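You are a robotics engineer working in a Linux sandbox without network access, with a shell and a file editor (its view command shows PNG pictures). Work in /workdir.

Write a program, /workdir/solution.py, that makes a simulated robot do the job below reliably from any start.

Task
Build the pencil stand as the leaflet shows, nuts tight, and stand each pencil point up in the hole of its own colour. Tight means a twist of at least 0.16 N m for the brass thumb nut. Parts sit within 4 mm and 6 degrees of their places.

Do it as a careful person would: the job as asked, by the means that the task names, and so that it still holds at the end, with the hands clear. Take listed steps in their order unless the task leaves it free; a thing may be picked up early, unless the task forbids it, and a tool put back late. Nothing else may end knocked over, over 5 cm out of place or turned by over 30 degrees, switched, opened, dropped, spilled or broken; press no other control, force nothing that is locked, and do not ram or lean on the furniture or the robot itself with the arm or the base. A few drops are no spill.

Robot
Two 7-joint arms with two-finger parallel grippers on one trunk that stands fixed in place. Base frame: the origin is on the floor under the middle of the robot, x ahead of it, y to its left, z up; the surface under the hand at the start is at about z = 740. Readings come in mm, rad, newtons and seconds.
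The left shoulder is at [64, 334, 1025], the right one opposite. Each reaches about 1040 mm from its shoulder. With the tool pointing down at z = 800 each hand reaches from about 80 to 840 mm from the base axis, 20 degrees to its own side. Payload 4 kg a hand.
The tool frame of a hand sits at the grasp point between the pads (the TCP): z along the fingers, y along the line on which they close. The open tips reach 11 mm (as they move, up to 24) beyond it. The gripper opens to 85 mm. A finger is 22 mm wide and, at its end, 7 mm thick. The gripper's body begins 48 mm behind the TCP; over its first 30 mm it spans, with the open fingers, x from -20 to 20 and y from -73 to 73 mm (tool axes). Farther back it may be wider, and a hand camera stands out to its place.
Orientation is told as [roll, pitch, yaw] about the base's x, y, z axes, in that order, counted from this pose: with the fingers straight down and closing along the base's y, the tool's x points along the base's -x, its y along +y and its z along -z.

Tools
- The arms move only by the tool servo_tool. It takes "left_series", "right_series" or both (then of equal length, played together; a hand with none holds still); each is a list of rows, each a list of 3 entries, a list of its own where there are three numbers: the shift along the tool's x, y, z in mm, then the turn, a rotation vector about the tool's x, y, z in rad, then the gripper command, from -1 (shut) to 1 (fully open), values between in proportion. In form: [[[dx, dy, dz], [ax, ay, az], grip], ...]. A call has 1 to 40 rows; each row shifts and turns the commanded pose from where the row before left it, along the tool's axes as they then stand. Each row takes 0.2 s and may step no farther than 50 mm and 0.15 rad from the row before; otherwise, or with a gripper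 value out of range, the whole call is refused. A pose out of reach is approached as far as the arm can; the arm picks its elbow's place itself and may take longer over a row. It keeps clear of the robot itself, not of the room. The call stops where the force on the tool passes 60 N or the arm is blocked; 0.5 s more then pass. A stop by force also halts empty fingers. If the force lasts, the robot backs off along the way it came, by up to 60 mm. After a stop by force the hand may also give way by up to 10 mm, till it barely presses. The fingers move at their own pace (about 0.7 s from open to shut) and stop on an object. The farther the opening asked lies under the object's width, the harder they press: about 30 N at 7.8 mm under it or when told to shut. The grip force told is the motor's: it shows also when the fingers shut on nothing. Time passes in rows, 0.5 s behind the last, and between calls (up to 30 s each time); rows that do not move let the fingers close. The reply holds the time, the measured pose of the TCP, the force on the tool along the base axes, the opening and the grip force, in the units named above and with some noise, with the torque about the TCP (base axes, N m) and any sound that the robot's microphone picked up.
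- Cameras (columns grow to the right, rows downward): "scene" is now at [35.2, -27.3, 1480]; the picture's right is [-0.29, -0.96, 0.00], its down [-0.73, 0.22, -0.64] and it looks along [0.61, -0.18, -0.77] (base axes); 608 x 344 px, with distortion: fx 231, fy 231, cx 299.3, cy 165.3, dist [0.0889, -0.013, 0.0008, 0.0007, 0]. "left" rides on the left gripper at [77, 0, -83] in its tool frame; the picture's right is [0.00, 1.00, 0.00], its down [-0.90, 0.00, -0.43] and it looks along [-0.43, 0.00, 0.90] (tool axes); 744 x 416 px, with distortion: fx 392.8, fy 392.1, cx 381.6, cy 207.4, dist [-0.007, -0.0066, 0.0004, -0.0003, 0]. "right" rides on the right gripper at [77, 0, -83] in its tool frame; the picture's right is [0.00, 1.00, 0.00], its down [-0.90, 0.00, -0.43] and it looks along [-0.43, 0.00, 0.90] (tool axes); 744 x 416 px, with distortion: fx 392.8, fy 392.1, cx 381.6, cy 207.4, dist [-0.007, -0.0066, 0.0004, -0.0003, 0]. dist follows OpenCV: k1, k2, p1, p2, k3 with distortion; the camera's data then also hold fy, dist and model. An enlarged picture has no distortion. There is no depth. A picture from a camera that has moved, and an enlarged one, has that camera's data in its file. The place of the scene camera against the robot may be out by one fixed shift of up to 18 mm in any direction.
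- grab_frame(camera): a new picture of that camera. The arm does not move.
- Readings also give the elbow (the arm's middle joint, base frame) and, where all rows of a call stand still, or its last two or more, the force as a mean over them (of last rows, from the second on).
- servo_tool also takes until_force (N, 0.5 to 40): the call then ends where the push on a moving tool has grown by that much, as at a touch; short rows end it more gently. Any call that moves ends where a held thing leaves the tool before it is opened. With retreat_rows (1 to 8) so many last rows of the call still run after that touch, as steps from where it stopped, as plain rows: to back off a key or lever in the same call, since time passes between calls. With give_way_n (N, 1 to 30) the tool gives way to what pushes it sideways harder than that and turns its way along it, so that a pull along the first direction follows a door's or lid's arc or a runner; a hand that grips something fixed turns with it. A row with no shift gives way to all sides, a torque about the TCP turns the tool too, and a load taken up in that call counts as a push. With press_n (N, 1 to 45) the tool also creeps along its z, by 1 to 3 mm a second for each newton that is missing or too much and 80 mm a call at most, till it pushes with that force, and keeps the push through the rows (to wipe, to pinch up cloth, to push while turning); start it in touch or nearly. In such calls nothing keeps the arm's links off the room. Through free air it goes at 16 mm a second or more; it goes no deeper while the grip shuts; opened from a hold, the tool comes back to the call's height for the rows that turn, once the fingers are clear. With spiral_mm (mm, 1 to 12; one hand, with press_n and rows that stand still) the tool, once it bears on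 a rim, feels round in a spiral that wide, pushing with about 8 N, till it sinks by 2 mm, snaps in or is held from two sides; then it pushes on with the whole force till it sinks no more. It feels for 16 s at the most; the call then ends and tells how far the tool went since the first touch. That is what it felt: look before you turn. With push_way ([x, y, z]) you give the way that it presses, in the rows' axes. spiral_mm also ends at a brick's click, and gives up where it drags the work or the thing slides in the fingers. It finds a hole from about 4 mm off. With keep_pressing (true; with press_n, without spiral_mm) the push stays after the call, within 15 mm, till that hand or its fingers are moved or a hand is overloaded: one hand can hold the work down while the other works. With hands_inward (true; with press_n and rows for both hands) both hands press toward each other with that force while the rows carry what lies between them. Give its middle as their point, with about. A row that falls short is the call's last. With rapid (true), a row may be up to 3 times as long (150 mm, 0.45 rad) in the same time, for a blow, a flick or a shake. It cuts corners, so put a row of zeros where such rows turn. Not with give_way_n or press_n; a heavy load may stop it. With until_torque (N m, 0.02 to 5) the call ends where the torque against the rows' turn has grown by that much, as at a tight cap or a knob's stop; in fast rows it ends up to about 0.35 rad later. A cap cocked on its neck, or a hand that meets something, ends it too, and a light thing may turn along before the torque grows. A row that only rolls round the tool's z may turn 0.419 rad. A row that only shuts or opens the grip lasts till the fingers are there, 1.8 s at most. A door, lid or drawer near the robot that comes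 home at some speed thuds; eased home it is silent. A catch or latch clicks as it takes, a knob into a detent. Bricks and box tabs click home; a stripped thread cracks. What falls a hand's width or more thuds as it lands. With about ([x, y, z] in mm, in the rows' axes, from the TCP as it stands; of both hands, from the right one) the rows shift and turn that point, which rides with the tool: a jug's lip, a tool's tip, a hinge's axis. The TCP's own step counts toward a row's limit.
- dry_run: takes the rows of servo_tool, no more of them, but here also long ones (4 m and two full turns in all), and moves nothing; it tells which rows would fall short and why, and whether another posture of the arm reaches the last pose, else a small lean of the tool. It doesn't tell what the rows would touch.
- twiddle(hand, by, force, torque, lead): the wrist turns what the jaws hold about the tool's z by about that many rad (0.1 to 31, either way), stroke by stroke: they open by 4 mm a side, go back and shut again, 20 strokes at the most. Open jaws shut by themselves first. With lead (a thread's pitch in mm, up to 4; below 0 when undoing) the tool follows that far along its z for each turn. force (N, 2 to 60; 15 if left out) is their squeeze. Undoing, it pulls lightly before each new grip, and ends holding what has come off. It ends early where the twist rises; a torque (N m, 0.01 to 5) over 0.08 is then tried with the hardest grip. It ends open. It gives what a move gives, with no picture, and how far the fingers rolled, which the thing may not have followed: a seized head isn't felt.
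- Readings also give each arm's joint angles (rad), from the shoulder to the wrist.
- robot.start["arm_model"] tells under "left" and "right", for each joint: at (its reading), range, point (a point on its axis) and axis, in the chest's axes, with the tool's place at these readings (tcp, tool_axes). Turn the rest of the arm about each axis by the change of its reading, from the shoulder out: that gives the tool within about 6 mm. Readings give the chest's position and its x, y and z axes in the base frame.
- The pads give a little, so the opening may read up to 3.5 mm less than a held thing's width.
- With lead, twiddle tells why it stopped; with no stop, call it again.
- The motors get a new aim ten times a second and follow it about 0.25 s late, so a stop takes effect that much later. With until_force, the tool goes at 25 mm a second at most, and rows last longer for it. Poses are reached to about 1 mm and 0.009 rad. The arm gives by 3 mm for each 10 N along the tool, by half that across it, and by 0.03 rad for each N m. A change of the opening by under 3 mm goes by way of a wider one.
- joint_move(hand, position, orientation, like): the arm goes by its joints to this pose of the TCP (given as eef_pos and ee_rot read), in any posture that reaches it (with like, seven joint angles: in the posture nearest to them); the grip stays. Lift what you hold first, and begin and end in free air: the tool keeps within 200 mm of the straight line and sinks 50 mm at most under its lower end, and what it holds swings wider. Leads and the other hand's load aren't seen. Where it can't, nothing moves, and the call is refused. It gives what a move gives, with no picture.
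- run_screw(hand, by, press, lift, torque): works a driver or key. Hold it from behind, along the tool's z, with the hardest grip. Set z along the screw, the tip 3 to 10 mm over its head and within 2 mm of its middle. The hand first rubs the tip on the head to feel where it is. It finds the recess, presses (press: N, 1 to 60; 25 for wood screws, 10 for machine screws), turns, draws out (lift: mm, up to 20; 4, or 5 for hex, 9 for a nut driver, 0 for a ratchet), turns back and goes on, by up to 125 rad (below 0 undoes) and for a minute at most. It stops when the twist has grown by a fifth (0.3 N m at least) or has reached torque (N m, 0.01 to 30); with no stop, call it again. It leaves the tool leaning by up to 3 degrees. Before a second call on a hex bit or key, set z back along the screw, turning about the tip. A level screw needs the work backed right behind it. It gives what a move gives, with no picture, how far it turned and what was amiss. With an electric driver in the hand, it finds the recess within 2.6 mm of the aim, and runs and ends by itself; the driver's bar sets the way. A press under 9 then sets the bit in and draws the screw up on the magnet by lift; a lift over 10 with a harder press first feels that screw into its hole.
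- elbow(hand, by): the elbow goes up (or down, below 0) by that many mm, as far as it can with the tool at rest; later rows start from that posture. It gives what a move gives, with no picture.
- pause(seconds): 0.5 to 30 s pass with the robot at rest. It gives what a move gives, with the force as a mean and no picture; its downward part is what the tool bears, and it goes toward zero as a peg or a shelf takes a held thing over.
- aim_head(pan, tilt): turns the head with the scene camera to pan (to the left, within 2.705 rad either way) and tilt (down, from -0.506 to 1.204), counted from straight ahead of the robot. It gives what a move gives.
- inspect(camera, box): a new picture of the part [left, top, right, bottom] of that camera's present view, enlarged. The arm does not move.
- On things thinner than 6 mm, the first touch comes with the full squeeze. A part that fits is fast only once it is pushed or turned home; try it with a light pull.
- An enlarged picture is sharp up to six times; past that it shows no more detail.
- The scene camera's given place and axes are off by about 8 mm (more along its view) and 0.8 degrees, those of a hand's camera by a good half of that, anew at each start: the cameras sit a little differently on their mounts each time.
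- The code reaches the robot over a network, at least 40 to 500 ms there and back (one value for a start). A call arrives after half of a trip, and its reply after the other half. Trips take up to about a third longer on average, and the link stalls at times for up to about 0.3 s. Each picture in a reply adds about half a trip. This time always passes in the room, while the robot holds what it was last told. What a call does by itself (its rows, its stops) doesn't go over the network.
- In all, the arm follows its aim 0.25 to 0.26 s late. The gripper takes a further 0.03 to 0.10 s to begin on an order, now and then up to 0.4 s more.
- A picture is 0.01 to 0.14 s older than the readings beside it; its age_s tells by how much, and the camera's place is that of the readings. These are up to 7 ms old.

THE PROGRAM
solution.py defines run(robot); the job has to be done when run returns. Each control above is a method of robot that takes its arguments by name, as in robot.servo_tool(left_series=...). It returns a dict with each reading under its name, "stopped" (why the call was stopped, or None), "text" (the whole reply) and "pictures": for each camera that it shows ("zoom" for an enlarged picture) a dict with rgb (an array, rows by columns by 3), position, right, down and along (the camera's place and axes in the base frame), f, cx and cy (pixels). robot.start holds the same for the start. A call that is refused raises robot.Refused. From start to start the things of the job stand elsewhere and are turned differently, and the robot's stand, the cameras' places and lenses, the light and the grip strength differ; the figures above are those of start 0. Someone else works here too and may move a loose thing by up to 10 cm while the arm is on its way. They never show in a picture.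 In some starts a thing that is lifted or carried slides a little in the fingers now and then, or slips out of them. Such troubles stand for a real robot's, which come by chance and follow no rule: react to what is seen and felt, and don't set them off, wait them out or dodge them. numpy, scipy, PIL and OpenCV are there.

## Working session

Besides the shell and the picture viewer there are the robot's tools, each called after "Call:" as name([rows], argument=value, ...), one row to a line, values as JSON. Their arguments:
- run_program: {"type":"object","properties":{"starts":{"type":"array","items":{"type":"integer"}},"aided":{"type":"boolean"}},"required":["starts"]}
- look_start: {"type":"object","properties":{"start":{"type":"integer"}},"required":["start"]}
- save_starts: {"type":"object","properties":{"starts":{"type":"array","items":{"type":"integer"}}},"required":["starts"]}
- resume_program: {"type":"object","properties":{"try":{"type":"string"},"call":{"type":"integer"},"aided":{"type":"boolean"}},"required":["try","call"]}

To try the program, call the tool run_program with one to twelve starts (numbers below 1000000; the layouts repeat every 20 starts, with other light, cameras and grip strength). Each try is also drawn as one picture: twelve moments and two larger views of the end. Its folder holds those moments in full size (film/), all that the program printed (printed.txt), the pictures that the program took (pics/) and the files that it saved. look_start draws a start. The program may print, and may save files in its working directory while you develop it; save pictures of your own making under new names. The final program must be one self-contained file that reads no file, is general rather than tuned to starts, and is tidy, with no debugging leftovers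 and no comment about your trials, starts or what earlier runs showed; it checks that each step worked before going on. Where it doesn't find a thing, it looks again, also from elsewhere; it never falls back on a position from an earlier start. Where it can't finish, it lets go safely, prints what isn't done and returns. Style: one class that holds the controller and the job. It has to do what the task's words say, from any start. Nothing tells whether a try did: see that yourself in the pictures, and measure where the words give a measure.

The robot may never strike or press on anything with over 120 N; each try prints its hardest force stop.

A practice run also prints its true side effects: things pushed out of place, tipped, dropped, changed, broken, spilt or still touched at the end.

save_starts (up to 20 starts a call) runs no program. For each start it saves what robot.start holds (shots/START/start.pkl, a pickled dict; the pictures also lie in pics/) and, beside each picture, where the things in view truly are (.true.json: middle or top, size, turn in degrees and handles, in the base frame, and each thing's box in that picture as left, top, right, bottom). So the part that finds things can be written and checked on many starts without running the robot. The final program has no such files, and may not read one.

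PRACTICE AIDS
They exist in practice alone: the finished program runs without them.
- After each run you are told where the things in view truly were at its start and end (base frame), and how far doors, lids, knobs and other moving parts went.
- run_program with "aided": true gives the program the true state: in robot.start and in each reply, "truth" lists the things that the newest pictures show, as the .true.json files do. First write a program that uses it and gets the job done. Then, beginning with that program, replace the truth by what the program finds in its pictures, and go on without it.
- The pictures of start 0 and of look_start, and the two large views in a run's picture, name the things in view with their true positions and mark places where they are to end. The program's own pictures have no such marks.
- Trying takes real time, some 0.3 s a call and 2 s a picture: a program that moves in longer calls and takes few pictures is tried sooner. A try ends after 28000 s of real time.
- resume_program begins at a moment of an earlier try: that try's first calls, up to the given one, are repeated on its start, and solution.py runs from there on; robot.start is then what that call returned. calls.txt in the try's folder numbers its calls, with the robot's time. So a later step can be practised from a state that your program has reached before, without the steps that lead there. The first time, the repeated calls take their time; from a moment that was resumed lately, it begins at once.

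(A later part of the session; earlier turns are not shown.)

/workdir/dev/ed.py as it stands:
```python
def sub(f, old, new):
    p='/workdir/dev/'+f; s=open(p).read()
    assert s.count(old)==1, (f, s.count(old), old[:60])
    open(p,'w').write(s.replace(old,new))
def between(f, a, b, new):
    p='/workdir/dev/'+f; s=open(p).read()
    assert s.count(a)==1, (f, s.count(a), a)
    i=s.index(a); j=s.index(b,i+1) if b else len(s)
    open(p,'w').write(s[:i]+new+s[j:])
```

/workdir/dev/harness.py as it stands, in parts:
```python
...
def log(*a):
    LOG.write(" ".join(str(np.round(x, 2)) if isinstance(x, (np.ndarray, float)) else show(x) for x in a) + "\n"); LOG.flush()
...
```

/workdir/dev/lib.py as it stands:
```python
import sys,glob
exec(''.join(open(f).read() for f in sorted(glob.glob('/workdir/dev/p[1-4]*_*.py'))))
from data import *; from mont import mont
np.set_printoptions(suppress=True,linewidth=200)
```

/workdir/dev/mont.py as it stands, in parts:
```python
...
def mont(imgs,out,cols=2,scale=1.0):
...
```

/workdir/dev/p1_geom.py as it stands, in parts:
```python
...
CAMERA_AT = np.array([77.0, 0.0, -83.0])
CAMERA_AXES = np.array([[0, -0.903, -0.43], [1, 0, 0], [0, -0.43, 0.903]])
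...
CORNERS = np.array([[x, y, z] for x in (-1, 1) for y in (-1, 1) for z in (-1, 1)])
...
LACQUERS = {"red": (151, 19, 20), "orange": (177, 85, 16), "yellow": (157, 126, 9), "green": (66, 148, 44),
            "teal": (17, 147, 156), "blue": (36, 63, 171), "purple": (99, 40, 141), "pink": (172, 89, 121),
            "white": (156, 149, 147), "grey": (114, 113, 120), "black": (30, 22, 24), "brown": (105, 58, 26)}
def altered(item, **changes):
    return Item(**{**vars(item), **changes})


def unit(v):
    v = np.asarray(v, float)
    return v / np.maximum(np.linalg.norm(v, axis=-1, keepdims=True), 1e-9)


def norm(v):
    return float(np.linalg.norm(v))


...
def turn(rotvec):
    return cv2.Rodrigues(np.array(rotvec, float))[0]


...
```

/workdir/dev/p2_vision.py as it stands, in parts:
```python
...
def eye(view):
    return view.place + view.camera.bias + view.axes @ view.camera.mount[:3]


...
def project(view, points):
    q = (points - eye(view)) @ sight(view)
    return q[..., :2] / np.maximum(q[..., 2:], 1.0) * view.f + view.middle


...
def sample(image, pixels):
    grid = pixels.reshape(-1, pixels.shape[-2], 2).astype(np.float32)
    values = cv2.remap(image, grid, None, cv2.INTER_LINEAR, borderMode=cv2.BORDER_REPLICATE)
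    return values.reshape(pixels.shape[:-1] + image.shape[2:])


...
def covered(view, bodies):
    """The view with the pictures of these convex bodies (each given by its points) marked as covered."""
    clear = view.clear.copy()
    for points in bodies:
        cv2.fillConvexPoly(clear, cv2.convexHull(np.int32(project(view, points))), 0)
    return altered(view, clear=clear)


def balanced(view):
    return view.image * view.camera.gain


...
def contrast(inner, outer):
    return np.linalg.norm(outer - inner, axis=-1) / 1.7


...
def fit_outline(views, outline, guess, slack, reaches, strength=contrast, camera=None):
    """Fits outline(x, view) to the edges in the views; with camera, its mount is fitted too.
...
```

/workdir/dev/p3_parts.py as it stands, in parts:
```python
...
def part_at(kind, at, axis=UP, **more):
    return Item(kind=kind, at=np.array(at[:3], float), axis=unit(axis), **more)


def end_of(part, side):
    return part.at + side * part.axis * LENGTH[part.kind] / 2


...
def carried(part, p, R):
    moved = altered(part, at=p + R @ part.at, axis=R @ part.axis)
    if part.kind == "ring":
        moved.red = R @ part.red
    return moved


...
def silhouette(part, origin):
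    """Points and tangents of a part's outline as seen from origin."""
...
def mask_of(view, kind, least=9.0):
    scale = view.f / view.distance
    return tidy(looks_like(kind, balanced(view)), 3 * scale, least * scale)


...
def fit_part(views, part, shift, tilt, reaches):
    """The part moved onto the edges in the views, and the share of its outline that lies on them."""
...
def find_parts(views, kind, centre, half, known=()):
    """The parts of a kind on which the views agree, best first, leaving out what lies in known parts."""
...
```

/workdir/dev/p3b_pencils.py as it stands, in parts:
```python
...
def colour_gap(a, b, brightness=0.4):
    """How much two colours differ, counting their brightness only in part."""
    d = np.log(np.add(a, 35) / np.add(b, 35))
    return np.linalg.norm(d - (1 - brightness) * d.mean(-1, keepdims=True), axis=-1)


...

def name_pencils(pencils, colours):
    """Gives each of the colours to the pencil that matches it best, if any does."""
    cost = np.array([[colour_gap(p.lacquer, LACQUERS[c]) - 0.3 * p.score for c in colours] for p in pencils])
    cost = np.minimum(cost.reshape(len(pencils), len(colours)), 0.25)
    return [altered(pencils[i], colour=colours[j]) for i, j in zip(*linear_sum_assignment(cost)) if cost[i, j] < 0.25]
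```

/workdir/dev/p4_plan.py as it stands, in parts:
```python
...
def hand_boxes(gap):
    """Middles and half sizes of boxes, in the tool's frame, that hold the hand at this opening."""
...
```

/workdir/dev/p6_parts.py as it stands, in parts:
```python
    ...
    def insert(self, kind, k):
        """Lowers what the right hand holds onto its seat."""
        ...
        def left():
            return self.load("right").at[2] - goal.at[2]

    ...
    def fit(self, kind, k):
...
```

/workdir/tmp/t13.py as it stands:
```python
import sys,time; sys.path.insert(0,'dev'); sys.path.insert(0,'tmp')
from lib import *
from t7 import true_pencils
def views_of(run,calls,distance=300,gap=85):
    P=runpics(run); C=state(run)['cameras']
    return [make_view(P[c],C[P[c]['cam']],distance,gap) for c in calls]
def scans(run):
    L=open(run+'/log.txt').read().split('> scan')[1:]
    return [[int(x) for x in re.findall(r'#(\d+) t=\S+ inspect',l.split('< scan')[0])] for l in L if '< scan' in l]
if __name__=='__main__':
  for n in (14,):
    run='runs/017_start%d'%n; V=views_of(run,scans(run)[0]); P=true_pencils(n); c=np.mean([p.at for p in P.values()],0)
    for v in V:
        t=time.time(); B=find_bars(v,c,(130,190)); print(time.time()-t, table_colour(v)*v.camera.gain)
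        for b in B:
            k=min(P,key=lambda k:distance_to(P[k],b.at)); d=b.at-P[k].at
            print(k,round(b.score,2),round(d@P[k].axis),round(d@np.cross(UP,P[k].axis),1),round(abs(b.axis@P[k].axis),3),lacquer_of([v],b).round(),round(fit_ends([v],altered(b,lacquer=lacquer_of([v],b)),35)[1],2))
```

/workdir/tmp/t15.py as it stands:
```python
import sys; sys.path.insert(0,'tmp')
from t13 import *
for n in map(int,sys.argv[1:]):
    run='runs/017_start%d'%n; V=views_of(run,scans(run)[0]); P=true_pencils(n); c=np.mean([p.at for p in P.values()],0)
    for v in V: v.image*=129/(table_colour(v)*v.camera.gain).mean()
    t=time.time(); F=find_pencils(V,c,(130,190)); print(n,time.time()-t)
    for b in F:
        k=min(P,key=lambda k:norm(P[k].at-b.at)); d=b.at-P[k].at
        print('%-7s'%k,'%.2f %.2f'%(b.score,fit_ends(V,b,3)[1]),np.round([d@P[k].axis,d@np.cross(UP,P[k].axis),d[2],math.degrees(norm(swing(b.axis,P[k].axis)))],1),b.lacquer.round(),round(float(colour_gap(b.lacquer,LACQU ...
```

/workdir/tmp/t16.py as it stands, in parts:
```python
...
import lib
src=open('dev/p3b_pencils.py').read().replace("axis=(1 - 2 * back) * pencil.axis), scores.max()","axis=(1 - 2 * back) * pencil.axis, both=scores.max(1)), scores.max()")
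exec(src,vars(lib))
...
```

View /workdir/tmp/m.png

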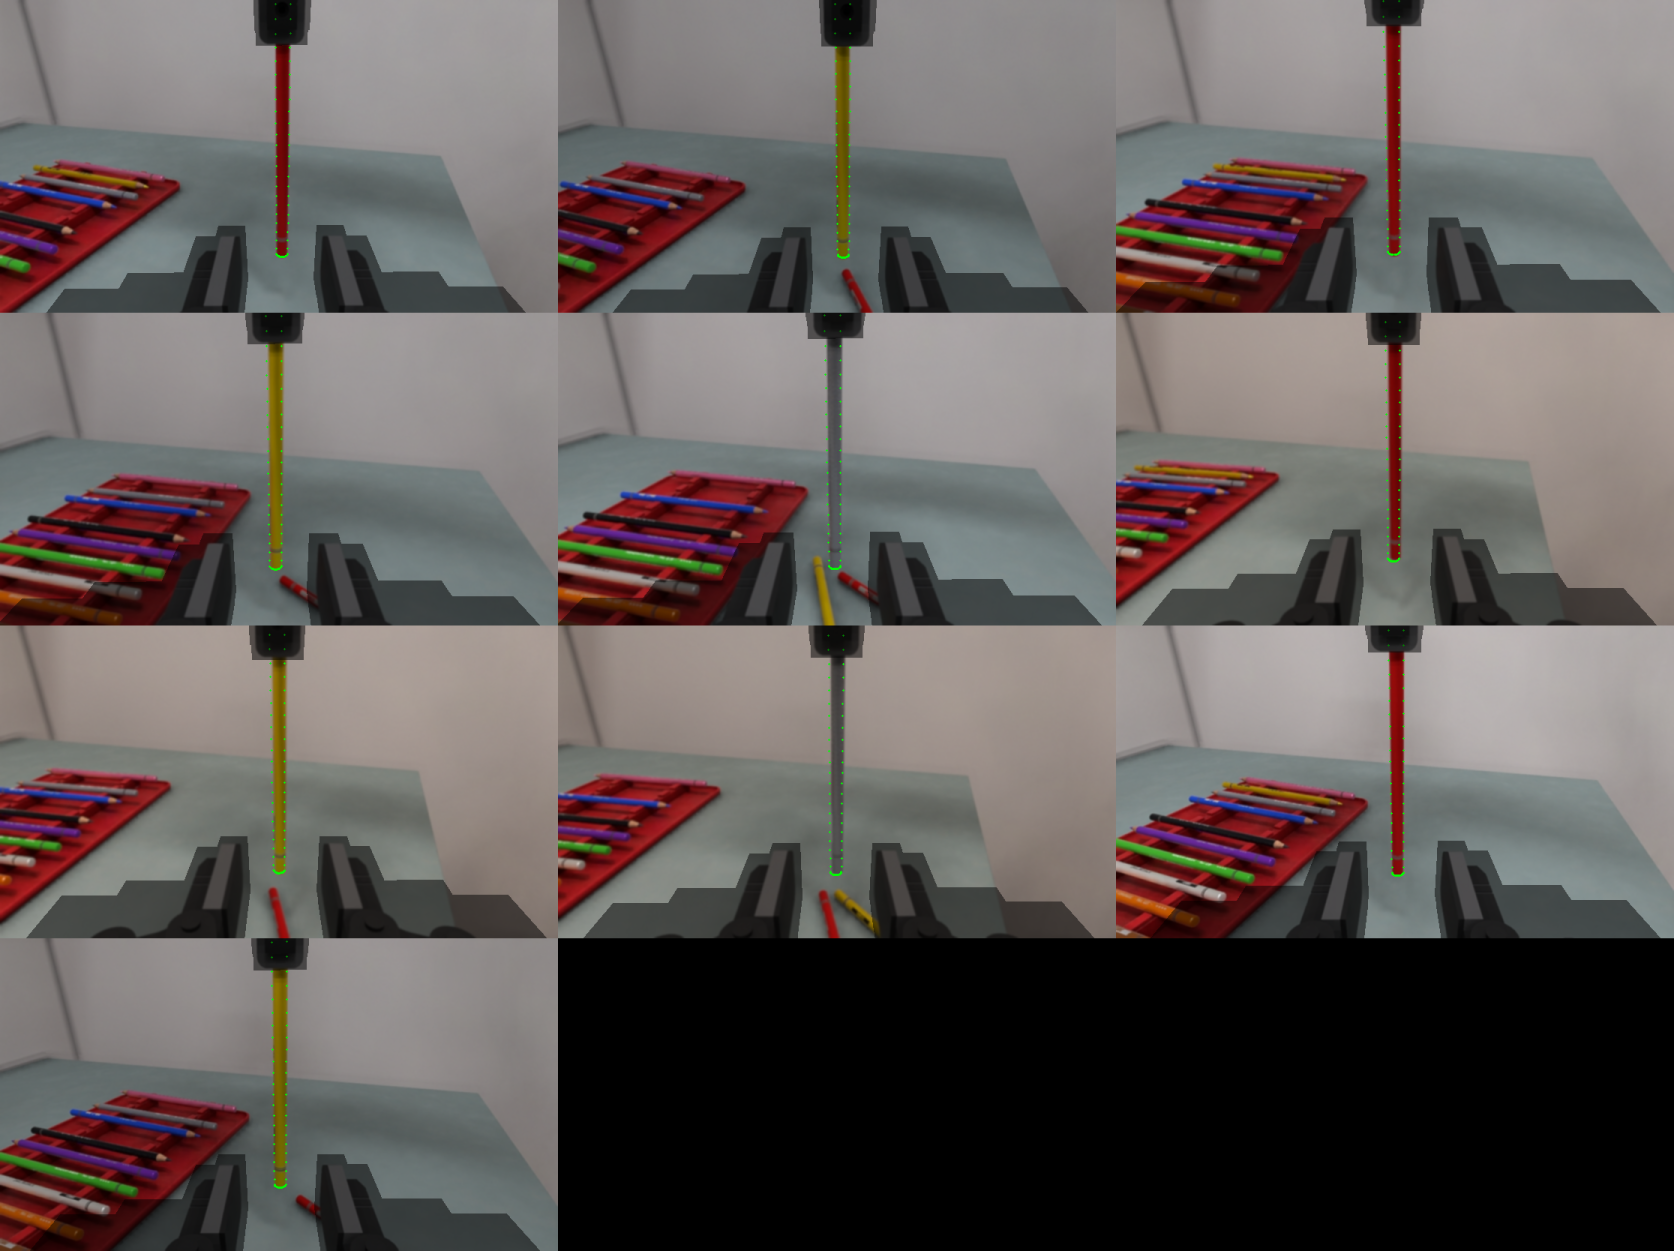

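```bash
cd /workdir; grep -n -E "EXAMINED|SEEN|^\[<|^! " runs/016_start0/log.txt | cut -c1-420 | sed -n 1,60p; echo; grep -n -E "EXAMINED|SEEN|^\[<|^! " runs/015_start12/log.txt | cut -c1-520 | head -8;  grep -n -E "EXAMINED|SEEN|^\[<|^! " runs/016_start12/log.txt | cut -c1-520 | head -8; cat runs/016_start0/printed.txt | tail -20
```

```text
50:[<ring [630. 168. 764.] [0. 0. 1.] 0>, <cup [795.3  98.7 783.2] [-0.017 -0.004  1.   ] 0.55>, <spacer [655.9  45.  774.3] [-0.007  0.007  1.   ] 0.85>, <spacer [649.7 -93.6 766.1] [-0.009  0.006  1.   ] 0.63>, <spacer [765.3 -33.1 767. ] [-0.01   0.003  1.   ] 0.61>, <nut [ 720.1 -127.9  748.1] [-0.045  0.011  0.999] 0.59>, <nut [ 493.6 -164.1  748. ] [ 0.004 -0.002  1.   ] 0.5>, <nut [540.5 -14.9 756.1] [-0.004  
60:EXAMINED <spacer [649.8 -92.9 766.1] [-0. -0.  1.] 0> 0.94 741.06
67:SEEN <spacer [649.2 -93.4 765.6] [-0. -0.  1.] 0.63> 0.88 [-0.62 -0.49 -0.  ]
113:EXAMINED <spacer [765.8 -32.8 766.6] [-0. -0.  1.] 0> 0.94 741.62
120:SEEN <spacer [765.5 -33.1 765.6] [-0.  0.  1.] 0.61> 0.9 [-0.33 -0.34 -0.  ]
166:! examine the spacer does not show clearly
167:! fit the spacer does not show clearly
182:[<ring [630. 168. 764.] [0. 0. 1.] 0>, <cup [795.4  98.7 783.3] [-0.021 -0.002  1.   ] 0.56>, <spacer [656.1  44.9 774.3] [-0.011  0.011  1.   ] 0.87>, <nut [ 720.1 -127.8  748.5] [-0.038  0.014  0.999] 0.57>, <nut [ 493.7 -164.1  748.5] [ 0.046 -0.026  0.999] 0.45>, <nut [540.9 -14.9 756.1] [-0.049  0.023  0.999] 0.34>]
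194:! examine the spacer does not show clearly
195:! fit the spacer does not show clearly
210:[<ring [630. 169. 764.] [0. 0. 1.] 0>, <cup [795.   98.8 782.9] [-0.024  0.008  1.   ] 0.57>, <spacer [654.8  45.1 774.2] [-0.022  0.008  1.   ] 0.7>, <nut [ 719.7 -127.5  747.9] [-0.01   0.028  1.   ] 0.54>, <nut [541.  -15.6 754. ] [-0.123  0.204  0.971] 0.54>, <nut [ 492.3 -158.6  740.9] [ 0.027 -0.123  0.992] 0.28>]
222:EXAMINED <spacer [655.7  45.2 774.2] [-0. -0.  1.] 0> 0.94 749.18
229:SEEN <spacer [655.3  44.9 773.6] [-0.  0.  1.] 0.7> 0.95 [-0.37 -0.29 -0.  ]
285:SEEN <ring [628.6 168.4 764.4] [-0.  0.  1.] 0> 0.54 [-0.56  0.05 -0.  ]
298:! insert the ring slipped out of the right hand
299:! fit the ring slipped out of the right hand
314:[<ring [624. 166. 764.] [0. 0. 1.] 0>, <cup [795.2  98.7 783.9] [-0.019 -0.004  1.   ] 0.53>, <nut [ 493.8 -164.4  748. ] [0.029 0.049 0.998] 0.69>, <nut [ 720.3 -128.1  748. ] [-0.055  0.047  0.997] 0.62>, <nut [540.7 -16.2 754.7] [0.034 0.184 0.982] 0.4>]
333:SEEN <ring [622.8 166.  764.7] [ 0. -0.  1.] 0> 0.54 [-0.24  0.02 -0.  ]
383:EXAMINED <nut [ 493.9 -163.8  748.8] [0. 0. 1.] 0> 0.84 742.32
390:SEEN <nut [ 492.2 -164.7  747.1] [ 0. -0.  1.] 0.69> 0.8 [-1.72 -0.84 -0.  ]
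449:EXAMINED <nut [ 720.1 -127.9  748.6] [ 0. -0.  1.] 0> 0.85 742.07
456:SEEN <nut [ 719.4 -127.5  747.1] [ 0. -0.  1.] 0.62> 0.07 [-0.69  0.39  0.  ]
457:! pick the nut has moved
458:! fit the nut has moved
473:[<cup [795.4  98.6 783.4] [-0.022 -0.004  1.   ] 0.53>, <nut [ 750.5 -188.3  748.5] [-0.087  0.021  0.996] 0.64>, <nut [540.8 -16.5 753.7] [-0.129  0.296  0.947] 0.37>]
485:EXAMINED <nut [ 750.1 -188.6  748.8] [ 0. -0.  1.] 0> 0.79 742.29
492:SEEN <nut [ 749.7 -188.8  747.1] [ 0. -0.  1.] 0.64> 0.54 [-0.33 -0.27 -0.  ]
562:EXAMINED <nut [540.6 -14.5 756.6] [-0.  0.  1.] 0> 0.76 750.08
569:SEEN <nut [539.3 -15.7 755.1] [-0.  0.  1.] 0.37> 0.85 [-1.36 -1.18 -0.  ]
624:EXAMINED <cup [795.2  99.6 783.5] [-0. -0.  1.] 0> 0.81 740.98
631:SEEN <cup [795.7  99.6 783.1] [-0. -0.  1.] 0.53> 0.46 [0.52 0.   0.  ]

32:[<ring [588.  160.5 764. ] [0. 0. 1.] 0>, <cup [ 697.4 -135.3  781.9] [0.013 0.005 1.   ] 0.42>, <spacer [444.1 -22.1 776.1] [0.002 0.087 0.996] 0.19>, <spacer [522.3 -91.  765.8] [-0.027 -0.001  1.   ] 0.19>, <nut [622.4 -59.4 755.1] [-0.01  -0.03   0.999] 0.37>, <nut [ 688.6 -201.3  746.9] [-0.236 -0.041  0.971] 0.34>, <nut [485.4 -20.5 748.1] [-0.035 -0.003  0.999] 0.27>]
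46:SEEN <spacer [520.6 -91.6 766.2] [0. 0. 1.] 0.19> 0.89 [-1.05  0.81 -0.  ]
77:! examine the spacer is not where it was
78:! fit the spacer is not where it was
50:[<ring [589.  160.5 764. ] [0. 0. 1.] 0>, <cup [ 696.4 -134.4  783.9] [-0.017 -0.001  1.   ] 0.43>, <spacer [443.7 115.1 766.8] [ 0.002 -0.003  1.   ] 0.76>, <spacer [442.9 -32.5 766.4] [-0.006  0.029  1.   ] 0.57>, <spacer [521.7 -93.1 766.5] [-0.003  0.003  1.   ] 0.54>, <nut [ 688.7 -200.3  748.4] [-0.14  -0.004  0.99 ] 0.69>, <nut [621.9 -59.6 756.5] [-0.145  0.066  0.987] 0.57>, <nut [483.2 -22.1 748.7] [ 0.043 -0.001  0.999] 0.37>]
60:EXAMINED <spacer [520.9 -91.6 767. ] [-0.  0.  1.] 0> 0.78 742.01
67:SEEN <spacer [521.4 -92.8 765.8] [-0.  0.  1.] 0.54> 0.9 [ 0.5  -1.14 -0.  ]
114:EXAMINED <spacer [441.7 -31.9 765.6] [0. 0. 1.] 0> 0.96 740.57
121:SEEN <spacer [442.1 -32.7 765.8] [0. 0. 1.] 0.57> 0.92 [ 0.37 -0.77 -0.  ]
168:EXAMINED <spacer [442.3 115.7 765.5] [0. 0. 1.] 0> 0.95 740.53
175:SEEN <spacer [442.5 114.7 765.9] [0. 0. 1.] 0.76> 0.97 [ 0.27 -1.   -0.  ]
229:SEEN <ring [586.7 160.8 763.6] [0. 0. 1.] 0> 0.35 [ 1.03 -1.99  0.  ]
Trying again: the spacer does not show clearly.
Trying again: the spacer does not show clearly.
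Trying again: the ring slipped out of the right hand.
Trying again: the nut has moved.
0 1156.5
```

```bash
cd /workdir; cat >> dev/p3b_pencils.py <<'E'
E
python3 - <<'E'
import sys; sys.path.insert(0,'/workdir/dev')
from ed import *
sub('p3b_pencils.py','''def name_pencils(pencils, colours):
    """Gives each of the colours to the pencil that matches it best, if any does."""
    cost = np.array([[colour_gap(p.lacquer, LACQUERS[c]) - 0.3 * p.score for c in colours] for p in pencils])
    cost = np.minimum(cost.reshape(len(pencils), len(colours)), 0.25)
    return [altered(pencils[i], colour=colours[j]) for i, j in zip(*linear_sum_assignment(cost)) if cost[i, j] < 0.25]
''','''def name_pencils(pencils, colours, known):
    """Gives each of the colours to the pencil that matches it best, if any does; known ones keep theirs."""
    def mismatch(pencil, colour):
        stayed = any(other.colour == colour and norm(other.at - pencil.at) < 8 for other in known)
        return colour_gap(pencil.lacquer, LACQUERS[colour]) - 0.3 * pencil.score - 0.2 * stayed

    cost = np.minimum(np.reshape([mismatch(p, c) for p in pencils for c in colours], (len(pencils), len(colours))), 0.2)
    return [altered(pencils[i], colour=colours[j]) for i, j in zip(*linear_sum_assignment(cost)) if cost[i, j] < 0.2]


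def fit_in_jaws(view, held, p, R):
    """What a hand at this pose holds, slid and swung between its pads onto the edges in the view."""
    def posed(x):
        return carried(held, np.array([x[0], 0, x[1]]), turn([0, x[2], 0]))

    fits = [fit_outline([view], lambda x, view: silhouette(carried(posed(x), p, R), eye(view)), [0, slide, angle],
                        (3, 6, 0.04), (5, 3, 1.5, 1))
            for slide, angle in product((0, 8, -8, 16), (0, 0.07, -0.07, 0.14, -0.14, 0.21, -0.21))]
    x, share = max(fits, key=lambda fit: fit[1] - 0.006 * abs(fit[0][1]) - 0.5 * abs(fit[0][2]))
    return posed(x), share
''')
E
cat > tmp/t19.py <<'E'
import sys; sys.path.insert(0,'tmp')
from t13 import *
for s in (0,12,14,15):
    run='runs/017_start%d'%s; txt=open(run+'/log.txt').read()
    for m in re.finditer(r"HANDED <(\w+)pencil \[([^]]*)\] \[([^]]*)\] \S+\n> release \[left.*?#(\d+) t=\S+ inspect",txt,re.S):
        if len(m[0])>2500: continue
        v=views_of(run,[int(m[4])],200,7.5)[0]; R=v.axes@CAMERA_AXES.T; p=v.place-R@CAMERA_AT+v.camera.bias
        l=views_of(run,[int(m[4])+1],200,30)[0]
        l=covered(l,[p+(mid+(half+1.5)*CORNERS)@R.T for mid,half in zip(*hand_boxes(7.6))][:4])
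        held=part_at('pencil',np.array(m[2].split(),float)*[1,0,1],np.array(m[3].split(),float)*[1,0,1],lacquer=np.array(LACQUERS[m[1]],float))
        out=[]; t=time.time()
        for d,w in (([0,0,0],0),([2,0,5],.03),([-2,0,-12],-.12),([1,0,-5],.17)):
            h=carried(held,np.array(d,float),turn([0,w,0]))
            g,share=fit_in_jaws(l,h,p,R); out.append('%s %s %.2f'%((end_of(g,-1)-end_of(held,-1))[::2].round(1),(end_of(g,1)-end_of(held,1))[0].round(1),share))
        print(s,m[1],end_of(held,-1).round(1),*out,round((time.time()-t)/4,1),sep=' | ')
E
python3 tmp/t19.py; python3 tmp/t15.py 0 12
```

```text
0 | red | [ -1.1   0.  159. ] | [0.4 0.1] 0.2 1.00 | [0.4 0.1] 0.2 1.00 | [  0.4 -15.4] 0.2 1.00 | [0.4 0.1] 0.2 1.00 | 0.5
0 | yellow | [  1.9   0.  158.2] | [0.7 0.7] 0.3 1.00 | [0.7 0.7] 0.3 1.00 | [  0.6 -11.8] 0.3 1.00 | [0.7 0.7] 0.3 1.00 | 0.5
12 | red | [  0.6   0.  159.8] | [-0.2  0.4] -1.0 1.00 | [-0.2  0.4] -1.0 1.00 | [ -0.1 -15.1] -1.0 1.00 | [-0.2  0.3] -1.0 1.00 | 0.5
12 | yellow | [  1.3  -0.  158.4] | [-0.1 -0.4] -0.9 1.00 | [-0.1 -0.4] -0.9 1.00 | [ -0.2 -12.7] -1.0 1.00 | [-0.1 -0.4] -0.9 1.00 | 0.5
12 | grey | [  1.1  -0.  160.4] | [ -0.  -12.7] -0.9 0.96 | [0.  0.2] -0.8 0.78 | [ -0.  -12.7] -0.9 0.98 | [ -0.  -12.7] -0.9 0.96 | 0.5
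14 | red | [  0.7   0.  160.2] | [-0.9 -1.6] -0.9 1.00 | [-1.  -1.6] -0.8 1.00 | [ -1.  -17.1] -1.0 1.00 | [-0.9 -1.5] -0.9 1.00 | 0.5
14 | yellow | [  0.    0.  159.3] | [-0.3  0. ] -0.9 1.00 | [-0.4  0. ] -0.9 1.00 | [ -0.4 -12.1] -0.9 1.00 | [-0.4  0. ] -0.9 1.00 | 0.5
14 | grey | [ -0.   -0.  160.5] | [-0.7 -0.7] -0.9 1.00 | [-0.7 -0.7] -0.9 1.00 | [-0.7 -0.7] -0.9 1.00 | [-0.7 -0.7] -0.9 1.00 | 0.5
15 | red | [ -1.7   0.  160.9] | [ 0.3 -0.6] -0.0 1.00 | [ 0.3 -0.6] -0.0 1.00 | [  0.4 -15.9] 0.0 1.00 | [ 0.3 -0.6] -0.0 1.00 | 0.5
15 | yellow | [ -0.4   0.  158.1] | [ 0.4 -0.4] -0.4 1.00 | [ 0.3 -0.4] -0.4 1.00 | [  0.3 -12.8] -0.4 1.00 | [ 0.3 -0.4] -0.4 1.00 | 0.5
0 5.43402361869812
purple  0.73 0.88 [-1.2  1.3  1.7  0.4] [ 82.  30. 119.] 0.1
blue    0.72 0.78 [ 1.1 -1.1  1.4  0.3] [ 23.  58. 161.] 0.14
green   0.71 0.80 [-0.8  1.2  2.1  0. ] [ 49. 129.  31.] 0.12
grey    0.70 0.83 [-0.5  0.6  2.5  0.1] [111. 106. 112.] 0.04
white   0.68 0.77 [-0.6  0.6  2.3  0.2] [140. 131. 127.] 0.08
yellow  0.57 0.64 [ 0.5 -0.   1.3  0.3] [145. 114.   8.] 0.05
orange  0.56 0.76 [-0.1  0.7  2.4  0.4] [164.  74.   8.] 0.1
black   0.53 0.80 [-0.  -0.4  1.3  0.1] [20. 15. 18.] 0.1
teal    0.49 0.55 [-0.3  0.   3.5  0.3] [  9. 146. 153.] 0.13
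brown   0.46 0.79 [1.8 0.3 3.1 1. ] [96. 53. 21.] 0.05
red     0.45 0.74 [0.9 0.4 1.6 0.3] [140.  11.  13.] 0.11
pink    0.38 0.48 [-1.6  0.6  2.4  0.3] [159.  77. 107.] 0.07
blue    0.22 0.38 [-36.6  -8.2   3.   89.8] [136.  27.  31.] 1.46
12 4.959778070449829
blue    0.77 0.81 [ 0.3 -0.9  0.4  0.5] [ 27.  55. 154.] 0.08
purple  0.75 0.89 [-0.2  0.8  0.9  0.4] [ 80.  30. 117.] 0.1
green   0.75 0.81 [-0.5  0.9  1.7  0.5] [ 52. 132.  34.] 0.09
white   0.73 0.76 [-0.   0.9  1.9  0.5] [141. 130. 128.] 0.07
yellow  0.70 0.76 [ 0.6 -0.8  0.1  0.5] [141. 114.   9.] 0.08
pink    0.67 0.80 [-0.3  1.   1.1  0.4] [159.  80. 111.] 0.05
brown   0.65 0.82 [1.9 0.7 1.8 0.7] [95. 53. 22.] 0.05
orange  0.61 0.73 [-0.4  0.8  2.1  0.9] [158.  76.  14.] 0.06
black   0.57 0.85 [-1.  -0.6  0.2  0.8] [22. 16. 19.] 0.08
grey    0.53 0.55 [-1.3  0.9  0.8  0.5] [105. 103. 110.] 0.05
teal    0.50 0.57 [0.8 0.6 3.4 0.5] [  8. 139. 146.] 0.12
red     0.46 0.83 [-0.7  0.8  0.7  0.4] [135.  12.  13.] 0.1
orange  0.25 0.38 [39.6 -6.7 -1.4 90.3] [139.  37.  36.] 0.61
green   0.21 0.44 [-48.2  -7.9   8.7  90.1] [116.  46.  45.] 0.88
```

```bash
cd /workdir; python3 - <<'E'
import sys; sys.path.insert(0,'/workdir/dev')
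from ed import *
between('p3b_pencils.py','def fit_in_jaws',None,'''def butt_beyond(view, pencil):
    """How far the pencil's flanks run on past the place of its butt."""
    beyond = np.arange(-45.0, 30)
    line = end_of(pencil, -1) - np.outer(beyond, pencil.axis)
    side = unit(np.cross(pencil.axis, eye(view) - pencil.at))
    strips = sample(balanced(view), project(view, line + np.multiply.outer([-5.5, -2.5, 5.5, 2.5], side)[:, None]))
    flanks = contrast(*strips[:2]) + contrast(*strips[2:])
    return beyond[np.cumsum(np.minimum(flanks / np.median(flanks[:30] + 1), 1) - 0.5).argmax()]


def fit_in_jaws(view, pencil, p, R):
    """The pencil that a hand at this pose holds, slid and swung between its pads onto the edges in the view."""
    def posed(x):
        return carried(pencil, np.array([x[0], 0, x[1]]), turn([0, x[2], 0]))

    def fitted(guess, *reaches):
        return fit_outline([view], lambda x, _: silhouette(carried(posed(x), p, R), eye(view)), guess, (3, 3, 0.04), reaches)

    x, _ = max((fitted([0, 0, angle], 5, 3, 1.5) for angle in np.linspace(-0.21, 0.21, 7)),
               key=lambda fit: fit[1] - abs(fit[0][2]))
    x, share = fitted(x + [0, butt_beyond(view, carried(posed(x), p, R)), 0], 2, 1)
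    return posed(x), share
''')
E
python3 tmp/t19.py
```

```text
0 | red | [ -1.1   0.  159. ] | [0.4 0.1] 0.2 1.00 | [0.4 0.1] 0.2 1.00 | [0.4 0.1] 0.2 1.00 | [0.4 0.1] 0.2 1.00 | 0.1
0 | yellow | [  1.9   0.  158.2] | [0.7 0.7] 0.3 1.00 | [0.7 0.7] 0.3 1.00 | [0.7 0.7] 0.3 1.00 | [0.6 0.7] 0.3 1.00 | 0.1
12 | red | [  0.6   0.  159.8] | [-0.1  0.4] -1.0 1.00 | [-0.1  0.4] -1.0 1.00 | [-0.2  0.4] -1.0 1.00 | [-0.1  0.4] -1.0 1.00 | 0.1
12 | yellow | [  1.3  -0.  158.4] | [-0.1 -0.4] -0.9 1.00 | [-0.  -0.4] -0.9 1.00 | [-0.1 -0.4] -0.9 1.00 | [-0.1 -0.4] -0.9 1.00 | 0.1
12 | grey | [  1.1  -0.  160.4] | [ 0.1 30.3] -0.8 0.65 | [ 0.1 32.1] -0.8 0.63 | [ 0.1 17.5] -0.9 0.60 | [ 0.1 30.3] -0.8 0.65 | 0.1
14 | red | [  0.7   0.  160.2] | [-0.9 -1.5] -0.9 1.00 | [-0.9 -1.5] -0.9 1.00 | [-0.9 -1.5] -0.9 1.00 | [-0.9 -1.5] -0.9 1.00 | 0.1
14 | yellow | [  0.    0.  159.3] | [-0.4  0.1] -0.9 1.00 | [-0.4  0.1] -0.9 1.00 | [-0.4  0.1] -0.9 1.00 | [-0.4  0.1] -0.9 1.00 | 0.1
14 | grey | [ -0.   -0.  160.5] | [-0.7 -0.7] -0.9 1.00 | [-0.7 39.3] -0.8 0.54 | [-0.7 -0.7] -0.9 1.00 | [-0.7 -0.7] -0.9 1.00 | 0.1
15 | red | [ -1.7   0.  160.9] | [ 0.3 -0.5] -0.0 1.00 | [ 0.3 -0.5] -0.0 1.00 | [ 0.3 -0.6] -0.0 1.00 | [ 0.3 -0.6] -0.0 1.00 | 0.1
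15 | yellow | [ -0.4   0.  158.1] | [ 0.3 -0.4] -0.4 1.00 | [ 0.3 -0.4] -0.4 1.00 | [ 0.4 -0.4] -0.4 1.00 | [ 0.3 -0.4] -0.4 1.00 | 0.1
```

```bash
cd /workdir; python3 - <<'E'
import sys; sys.path.insert(0,'/workdir/dev')
from ed import *
sub('p3b_pencils.py','''    x, share = fitted(x + [0, butt_beyond(view, carried(posed(x), p, R)), 0], 2, 1)
''','''    x, share = max((fitted([x[0], slide, x[2]], 2, 1) for slide in (0, x[1] + butt_beyond(view, carried(posed(x), p, R)))),
                   key=lambda fit: fit[1] + 0.002 * fit[0][1])
''')
E
python3 tmp/t19.py; grep -n "tray" runs/01[67]_start0/printed.txt | head; sed -n 150,200p runs/016_start0/log.txt | grep -v miss | cut -c1-250
```

```text
0 | red | [ -1.1   0.  159. ] | [0.4 0.1] 0.2 1.00 | [0.4 0.1] 0.2 1.00 | [0.4 0.1] 0.2 1.00 | [0.4 0.1] 0.2 1.00 | 0.1
0 | yellow | [  1.9   0.  158.2] | [0.7 0.7] 0.3 1.00 | [0.7 0.7] 0.3 1.00 | [0.7 0.7] 0.3 1.00 | [0.6 0.7] 0.3 1.00 | 0.1
12 | red | [  0.6   0.  159.8] | [-0.1  0.4] -1.0 1.00 | [-0.1  0.4] -1.0 1.00 | [-0.2  0.4] -1.0 1.00 | [-0.1  0.4] -1.0 1.00 | 0.1
12 | yellow | [  1.3  -0.  158.4] | [-0.1 -0.4] -0.9 1.00 | [-0.  -0.4] -0.9 1.00 | [-0.1 -0.4] -0.9 1.00 | [-0.1 -0.4] -0.9 1.00 | 0.1
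12 | grey | [  1.1  -0.  160.4] | [0.1 0.1] -0.9 0.77 | [0.1 4.9] -0.9 0.77 | [ -0.  -12.7] -0.9 0.98 | [ 0.1 30.3] -0.8 0.65 | 0.1
14 | red | [  0.7   0.  160.2] | [-0.9 -1.5] -0.9 1.00 | [-0.9 -1.5] -0.9 1.00 | [-0.9 -1.5] -0.9 1.00 | [-0.9 -1.5] -0.9 1.00 | 0.1
14 | yellow | [  0.    0.  159.3] | [-0.4  0.1] -0.9 1.00 | [-0.4  0.1] -0.9 1.00 | [-0.4  0.1] -0.9 1.00 | [-0.4  0.1] -0.9 1.00 | 0.1
14 | grey | [ -0.   -0.  160.5] | [-0.7 -0.7] -0.9 1.00 | [-0.7  4.4] -0.8 0.62 | [-0.7 -0.7] -0.9 1.00 | [-0.7 -0.7] -0.9 1.00 | 0.1
15 | red | [ -1.7   0.  160.9] | [ 0.3 -0.5] -0.0 1.00 | [ 0.3 -0.5] -0.0 1.00 | [ 0.3 -0.6] -0.0 1.00 | [ 0.3 -0.6] -0.0 1.00 | 0.1
15 | yellow | [ -0.4   0.  158.1] | [ 0.3 -0.4] -0.4 1.00 | [ 0.3 -0.4] -0.4 1.00 | [ 0.4 -0.4] -0.4 1.00 | [ 0.3 -0.4] -0.4 1.00 | 0.1
  #57 t=158.8 servo_tool {'right_series': 3} right p=[566.7, -222.8, 846.7] F=[-0.3, -0.8, 0.0] T=[0.02, -0.01, 0.04] w=26.2 ff=0.0 j=[0.6, 0.7, 0.7, 1.8, -0.7, 0.7, 0.7] 
< release <spacer [ 575.4 -220.5  791.2] [-0.008  0.003  1.   ] 0.61>
  #58 t=0.0 inspect {'camera': 'right', 'box': [0, 0, 744, 416]} {'0.98 times; it has an f, cx and cy of its own': ''}
STAND 0.82 [-0.05  0.13 -0.   -0.04]
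> set_base [[ 609.56 -211.46  766.62   -0.04]] 
> fit [spacer, 2] 
> examine [<spacer [655.9  45.  774.3] [-0.007  0.007  1.   ] 0.85>] 
  #59 t=163.2 servo_tool {'right_series': 12} right p=[653.8, -9.1, 909.5] F=[0.3, -1.3, -0.1] T=[0.05, 0.0, 0.01] w=26.2 ff=0.0 j=[0.7, 1.0, 1.0, 1.0, -1.1, 1.5, -1.5] 
  #60 t=0.0 inspect {'camera': 'right', 'box': [232, 83, 532, 251]} {'2.47 times; it has an f, cx and cy of its own': ''}
  #61 t=169.5 servo_tool {'right_series': 17} right p=[607.3, 65.2, 904.3] F=[0.2, 0.2, 0.3] T=[0.0, 0.02, -0.02] w=26.2 ff=0.0 j=[0.5, 1.0, -0.8, 1.0, 1.0, 1.4, 1.6] 
  #62 t=0.0 inspect {'camera': 'right', 'box': [228, 82, 535, 254]} {'2.41 times; it has an f, cx and cy of its own': ''}
< find_parts [<spacer [649.2  57.3 777.1] [0.049 0.02  0.999] 0.14>]
! examine the spacer does not show clearly
! fit the spacer does not show clearly
  #63 t=175.6 servo_tool {'left_series': 16, 'right_series': 16} left p=[500.6, 276.2, 1010.8] F=[0.8, -0.2, -0.5] T=[0.0, 0.01, 0.02] w=85.1 ff=0.1 j=[-1.2, 1.3, -1.8, 1.8, 0.7, 1.0, 0.7] right p=[502.3, -415.4, 1009.3] F=[-0.4, -0.2, -0.3] T=[0.03,
  #64 t=0.0 inspect {'camera': 'left', 'box': [0, 0, 744, 416]} {'0.98 times; it has an f, cx and cy of its own': ''}
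  #65 t=0.0 inspect {'camera': 'right', 'box': [0, 0, 744, 416]} {'0.98 times; it has an f, cx and cy of its own': ''}
  #66 t=181.5 servo_tool {'left_series': 14, 'right_series': 14} left p=[564.2, 83.2, 1073.0] F=[0.5, 0.0, -0.2] T=[0.0, -0.01, -0.03] w=85.1 ff=0.1 j=[-0.2, 0.4, -1.0, 1.6, 0.7, 0.9, -0.8] right p=[566.7, -192.5, 1075.2] F=[-0.2, 0.4, -0.1] T=[0.05,
  #67 t=0.0 inspect {'camera': 'left', 'box': [0, 0, 744, 416]} {'0.98 times; it has an f, cx and cy of its own': ''}
  #68 t=0.0 inspect {'camera': 'right', 'box': [0, 0, 744, 416]} {'0.98 times; it has an f, cx and cy of its own': ''}
> take_stock [[view, view, view, view]] 
< find_parts [<cup [795.4  98.7 783.3] [-0.021 -0.002  1.   ] 0.56>]
< find_parts [<spacer [656.1  44.9 774.3] [-0.011  0.011  1.   ] 0.87>, <spacer [626.7  87.3 827.7] [ 0.136 -0.036  0.99 ] 0.29>, <spacer [622.3 168.6 777.2] [0.047 0.123 0.991] 0.26>, <spacer [629.4 159.2 751.2] [-0.024 -0.042  0.999] 0.24>, <spacer
< find_parts [<nut [ 720.1 -127.8  748.5] [-0.038  0.014  0.999] 0.57>, <nut [ 493.7 -164.1  748.5] [ 0.046 -0.026  0.999] 0.45>, <nut [540.9 -14.9 756.1] [-0.049  0.023  0.999] 0.34>]
[<ring [630. 168. 764.] [0. 0. 1.] 0>, <cup [795.4  98.7 783.3] [-0.021 -0.002  1.   ] 0.56>, <spacer [656.1  44.9 774.3] [-0.011  0.011  1.   ] 0.87>, <nut [ 720.1 -127.8  748.5] [-0.038  0.014  0.999] 0.57>, <nut [ 493.7 -164.1  748.5] [ 0.046 -0.0
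  #69 t=190.8 servo_tool {'left_series': 12} left p=[399.2, 522.8, 1032.6] F=[0.2, -0.2, 0.4] T=[0.04, 0.07, 0.0] w=85.1 ff=0.1 j=[-1.7, 0.6, -1.6, 1.8, 0.5, 1.2, 0.4] 
> fit [spacer, 2] 
> examine [<spacer [656.1  44.9 774.3] [-0.011  0.011  1.   ] 0.87>] 
  #70 t=194.7 servo_tool {'right_series': 13} right p=[651.0, -6.3, 906.3] F=[0.1, 0.9, 0.9] T=[-0.03, 0.0, 0.0] w=84.9 ff=0.0 j=[0.6, 0.9, 0.5, 1.0, -0.8, 1.2, -1.6] 
  #71 t=0.0 inspect {'camera': 'right', 'box': [224, 78, 531, 249]} {'2.42 times; it has an f, cx and cy of its own': ''}
  #72 t=200.8 servo_tool {'right_series': 15} right p=[605.9, 64.8, 911.5] F=[0.0, -0.8, 0.1] T=[0.06, 0.03, -0.03] w=84.9 ff=0.1 j=[0.5, 1.0, -0.8, 1.0, 1.1, 1.4, 1.5] 
  #73 t=0.0 inspect {'camera': 'right', 'box': [233, 79, 533, 247]} {'2.47 times; it has an f, cx and cy of its own': ''}
< find_parts [<spacer [649.6  56.2 777.2] [0.083 0.076 0.994] 0.14>]
! examine the spacer does not show clearly
! fit the spacer does not show clearly
  #74 t=205.9 servo_tool {'left_series': 16, 'right_series': 16} left p=[463.5, 243.5, 1014.7] F=[0.1, 0.5, 0.1] T=[0.01, -0.03, -0.02] w=85.1 ff=0.0 j=[-1.2, 1.2, -1.8, 1.9, 0.7, 0.9, 1.1] right p=[582.8, -421.5, 1008.5] F=[0.7, 0.0, -0.2] T=[0.02, 
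  #75 t=0.0 inspect {'camera': 'left', 'box': [0, 0, 744, 416]} {'0.98 times; it has an f, cx and cy of its own': ''}
  #76 t=0.0 inspect {'camera': 'right', 'box': [0, 0, 744, 416]} {'0.98 times; it has an f, cx and cy of its own': ''}
```

```bash
cd /workdir; cat > tmp/t20.py <<'E'
import sys; sys.path.insert(0,'tmp')
from t13 import *
run='runs/016_start0'
ims=[]
for calls in ([60,62],[71,73]):
    V=views_of(run,calls,240,26); part=part_at('spacer',[656,45,774.3])
    F=find_parts(V,'spacer',part.at,42,[]); print([(f.at.round(1),f.axis.round(2),round(f.score,2)) for f in F])
    print(fit_part(V,part,3,.1,(3,1.5,1)))
    for v in V:
        im=balanced(v).clip(0,255).astype(np.uint8); m=mask_of(v,'spacer'); im[cv2.Canny(m*255,10,20)>0]=(0,255,0); ims.append(im)
mont(ims,'/workdir/tmp/m.png',2,.8)
E
python3 tmp/t20.py
```

```text
[(array([655.9,  45.2, 774.2]), array([-0.01, -0.  ,  1.  ]), np.float64(0.9))]
(namespace(kind='spacer', at=array([655.92130643,  45.15616905, 774.24036764]), axis=array([-0.00739534, -0.00101637,  0.99997214])), 0.91908224369111)
[(array([655.9,  45.2, 774.4]), array([-0.01,  0.  ,  1.  ]), np.float64(0.9))]
(namespace(kind='spacer', at=array([655.87949699,  45.25054849, 774.41723485]), axis=array([-0.0085066 ,  0.00067391,  0.99996359])), 0.919540849433013)
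```

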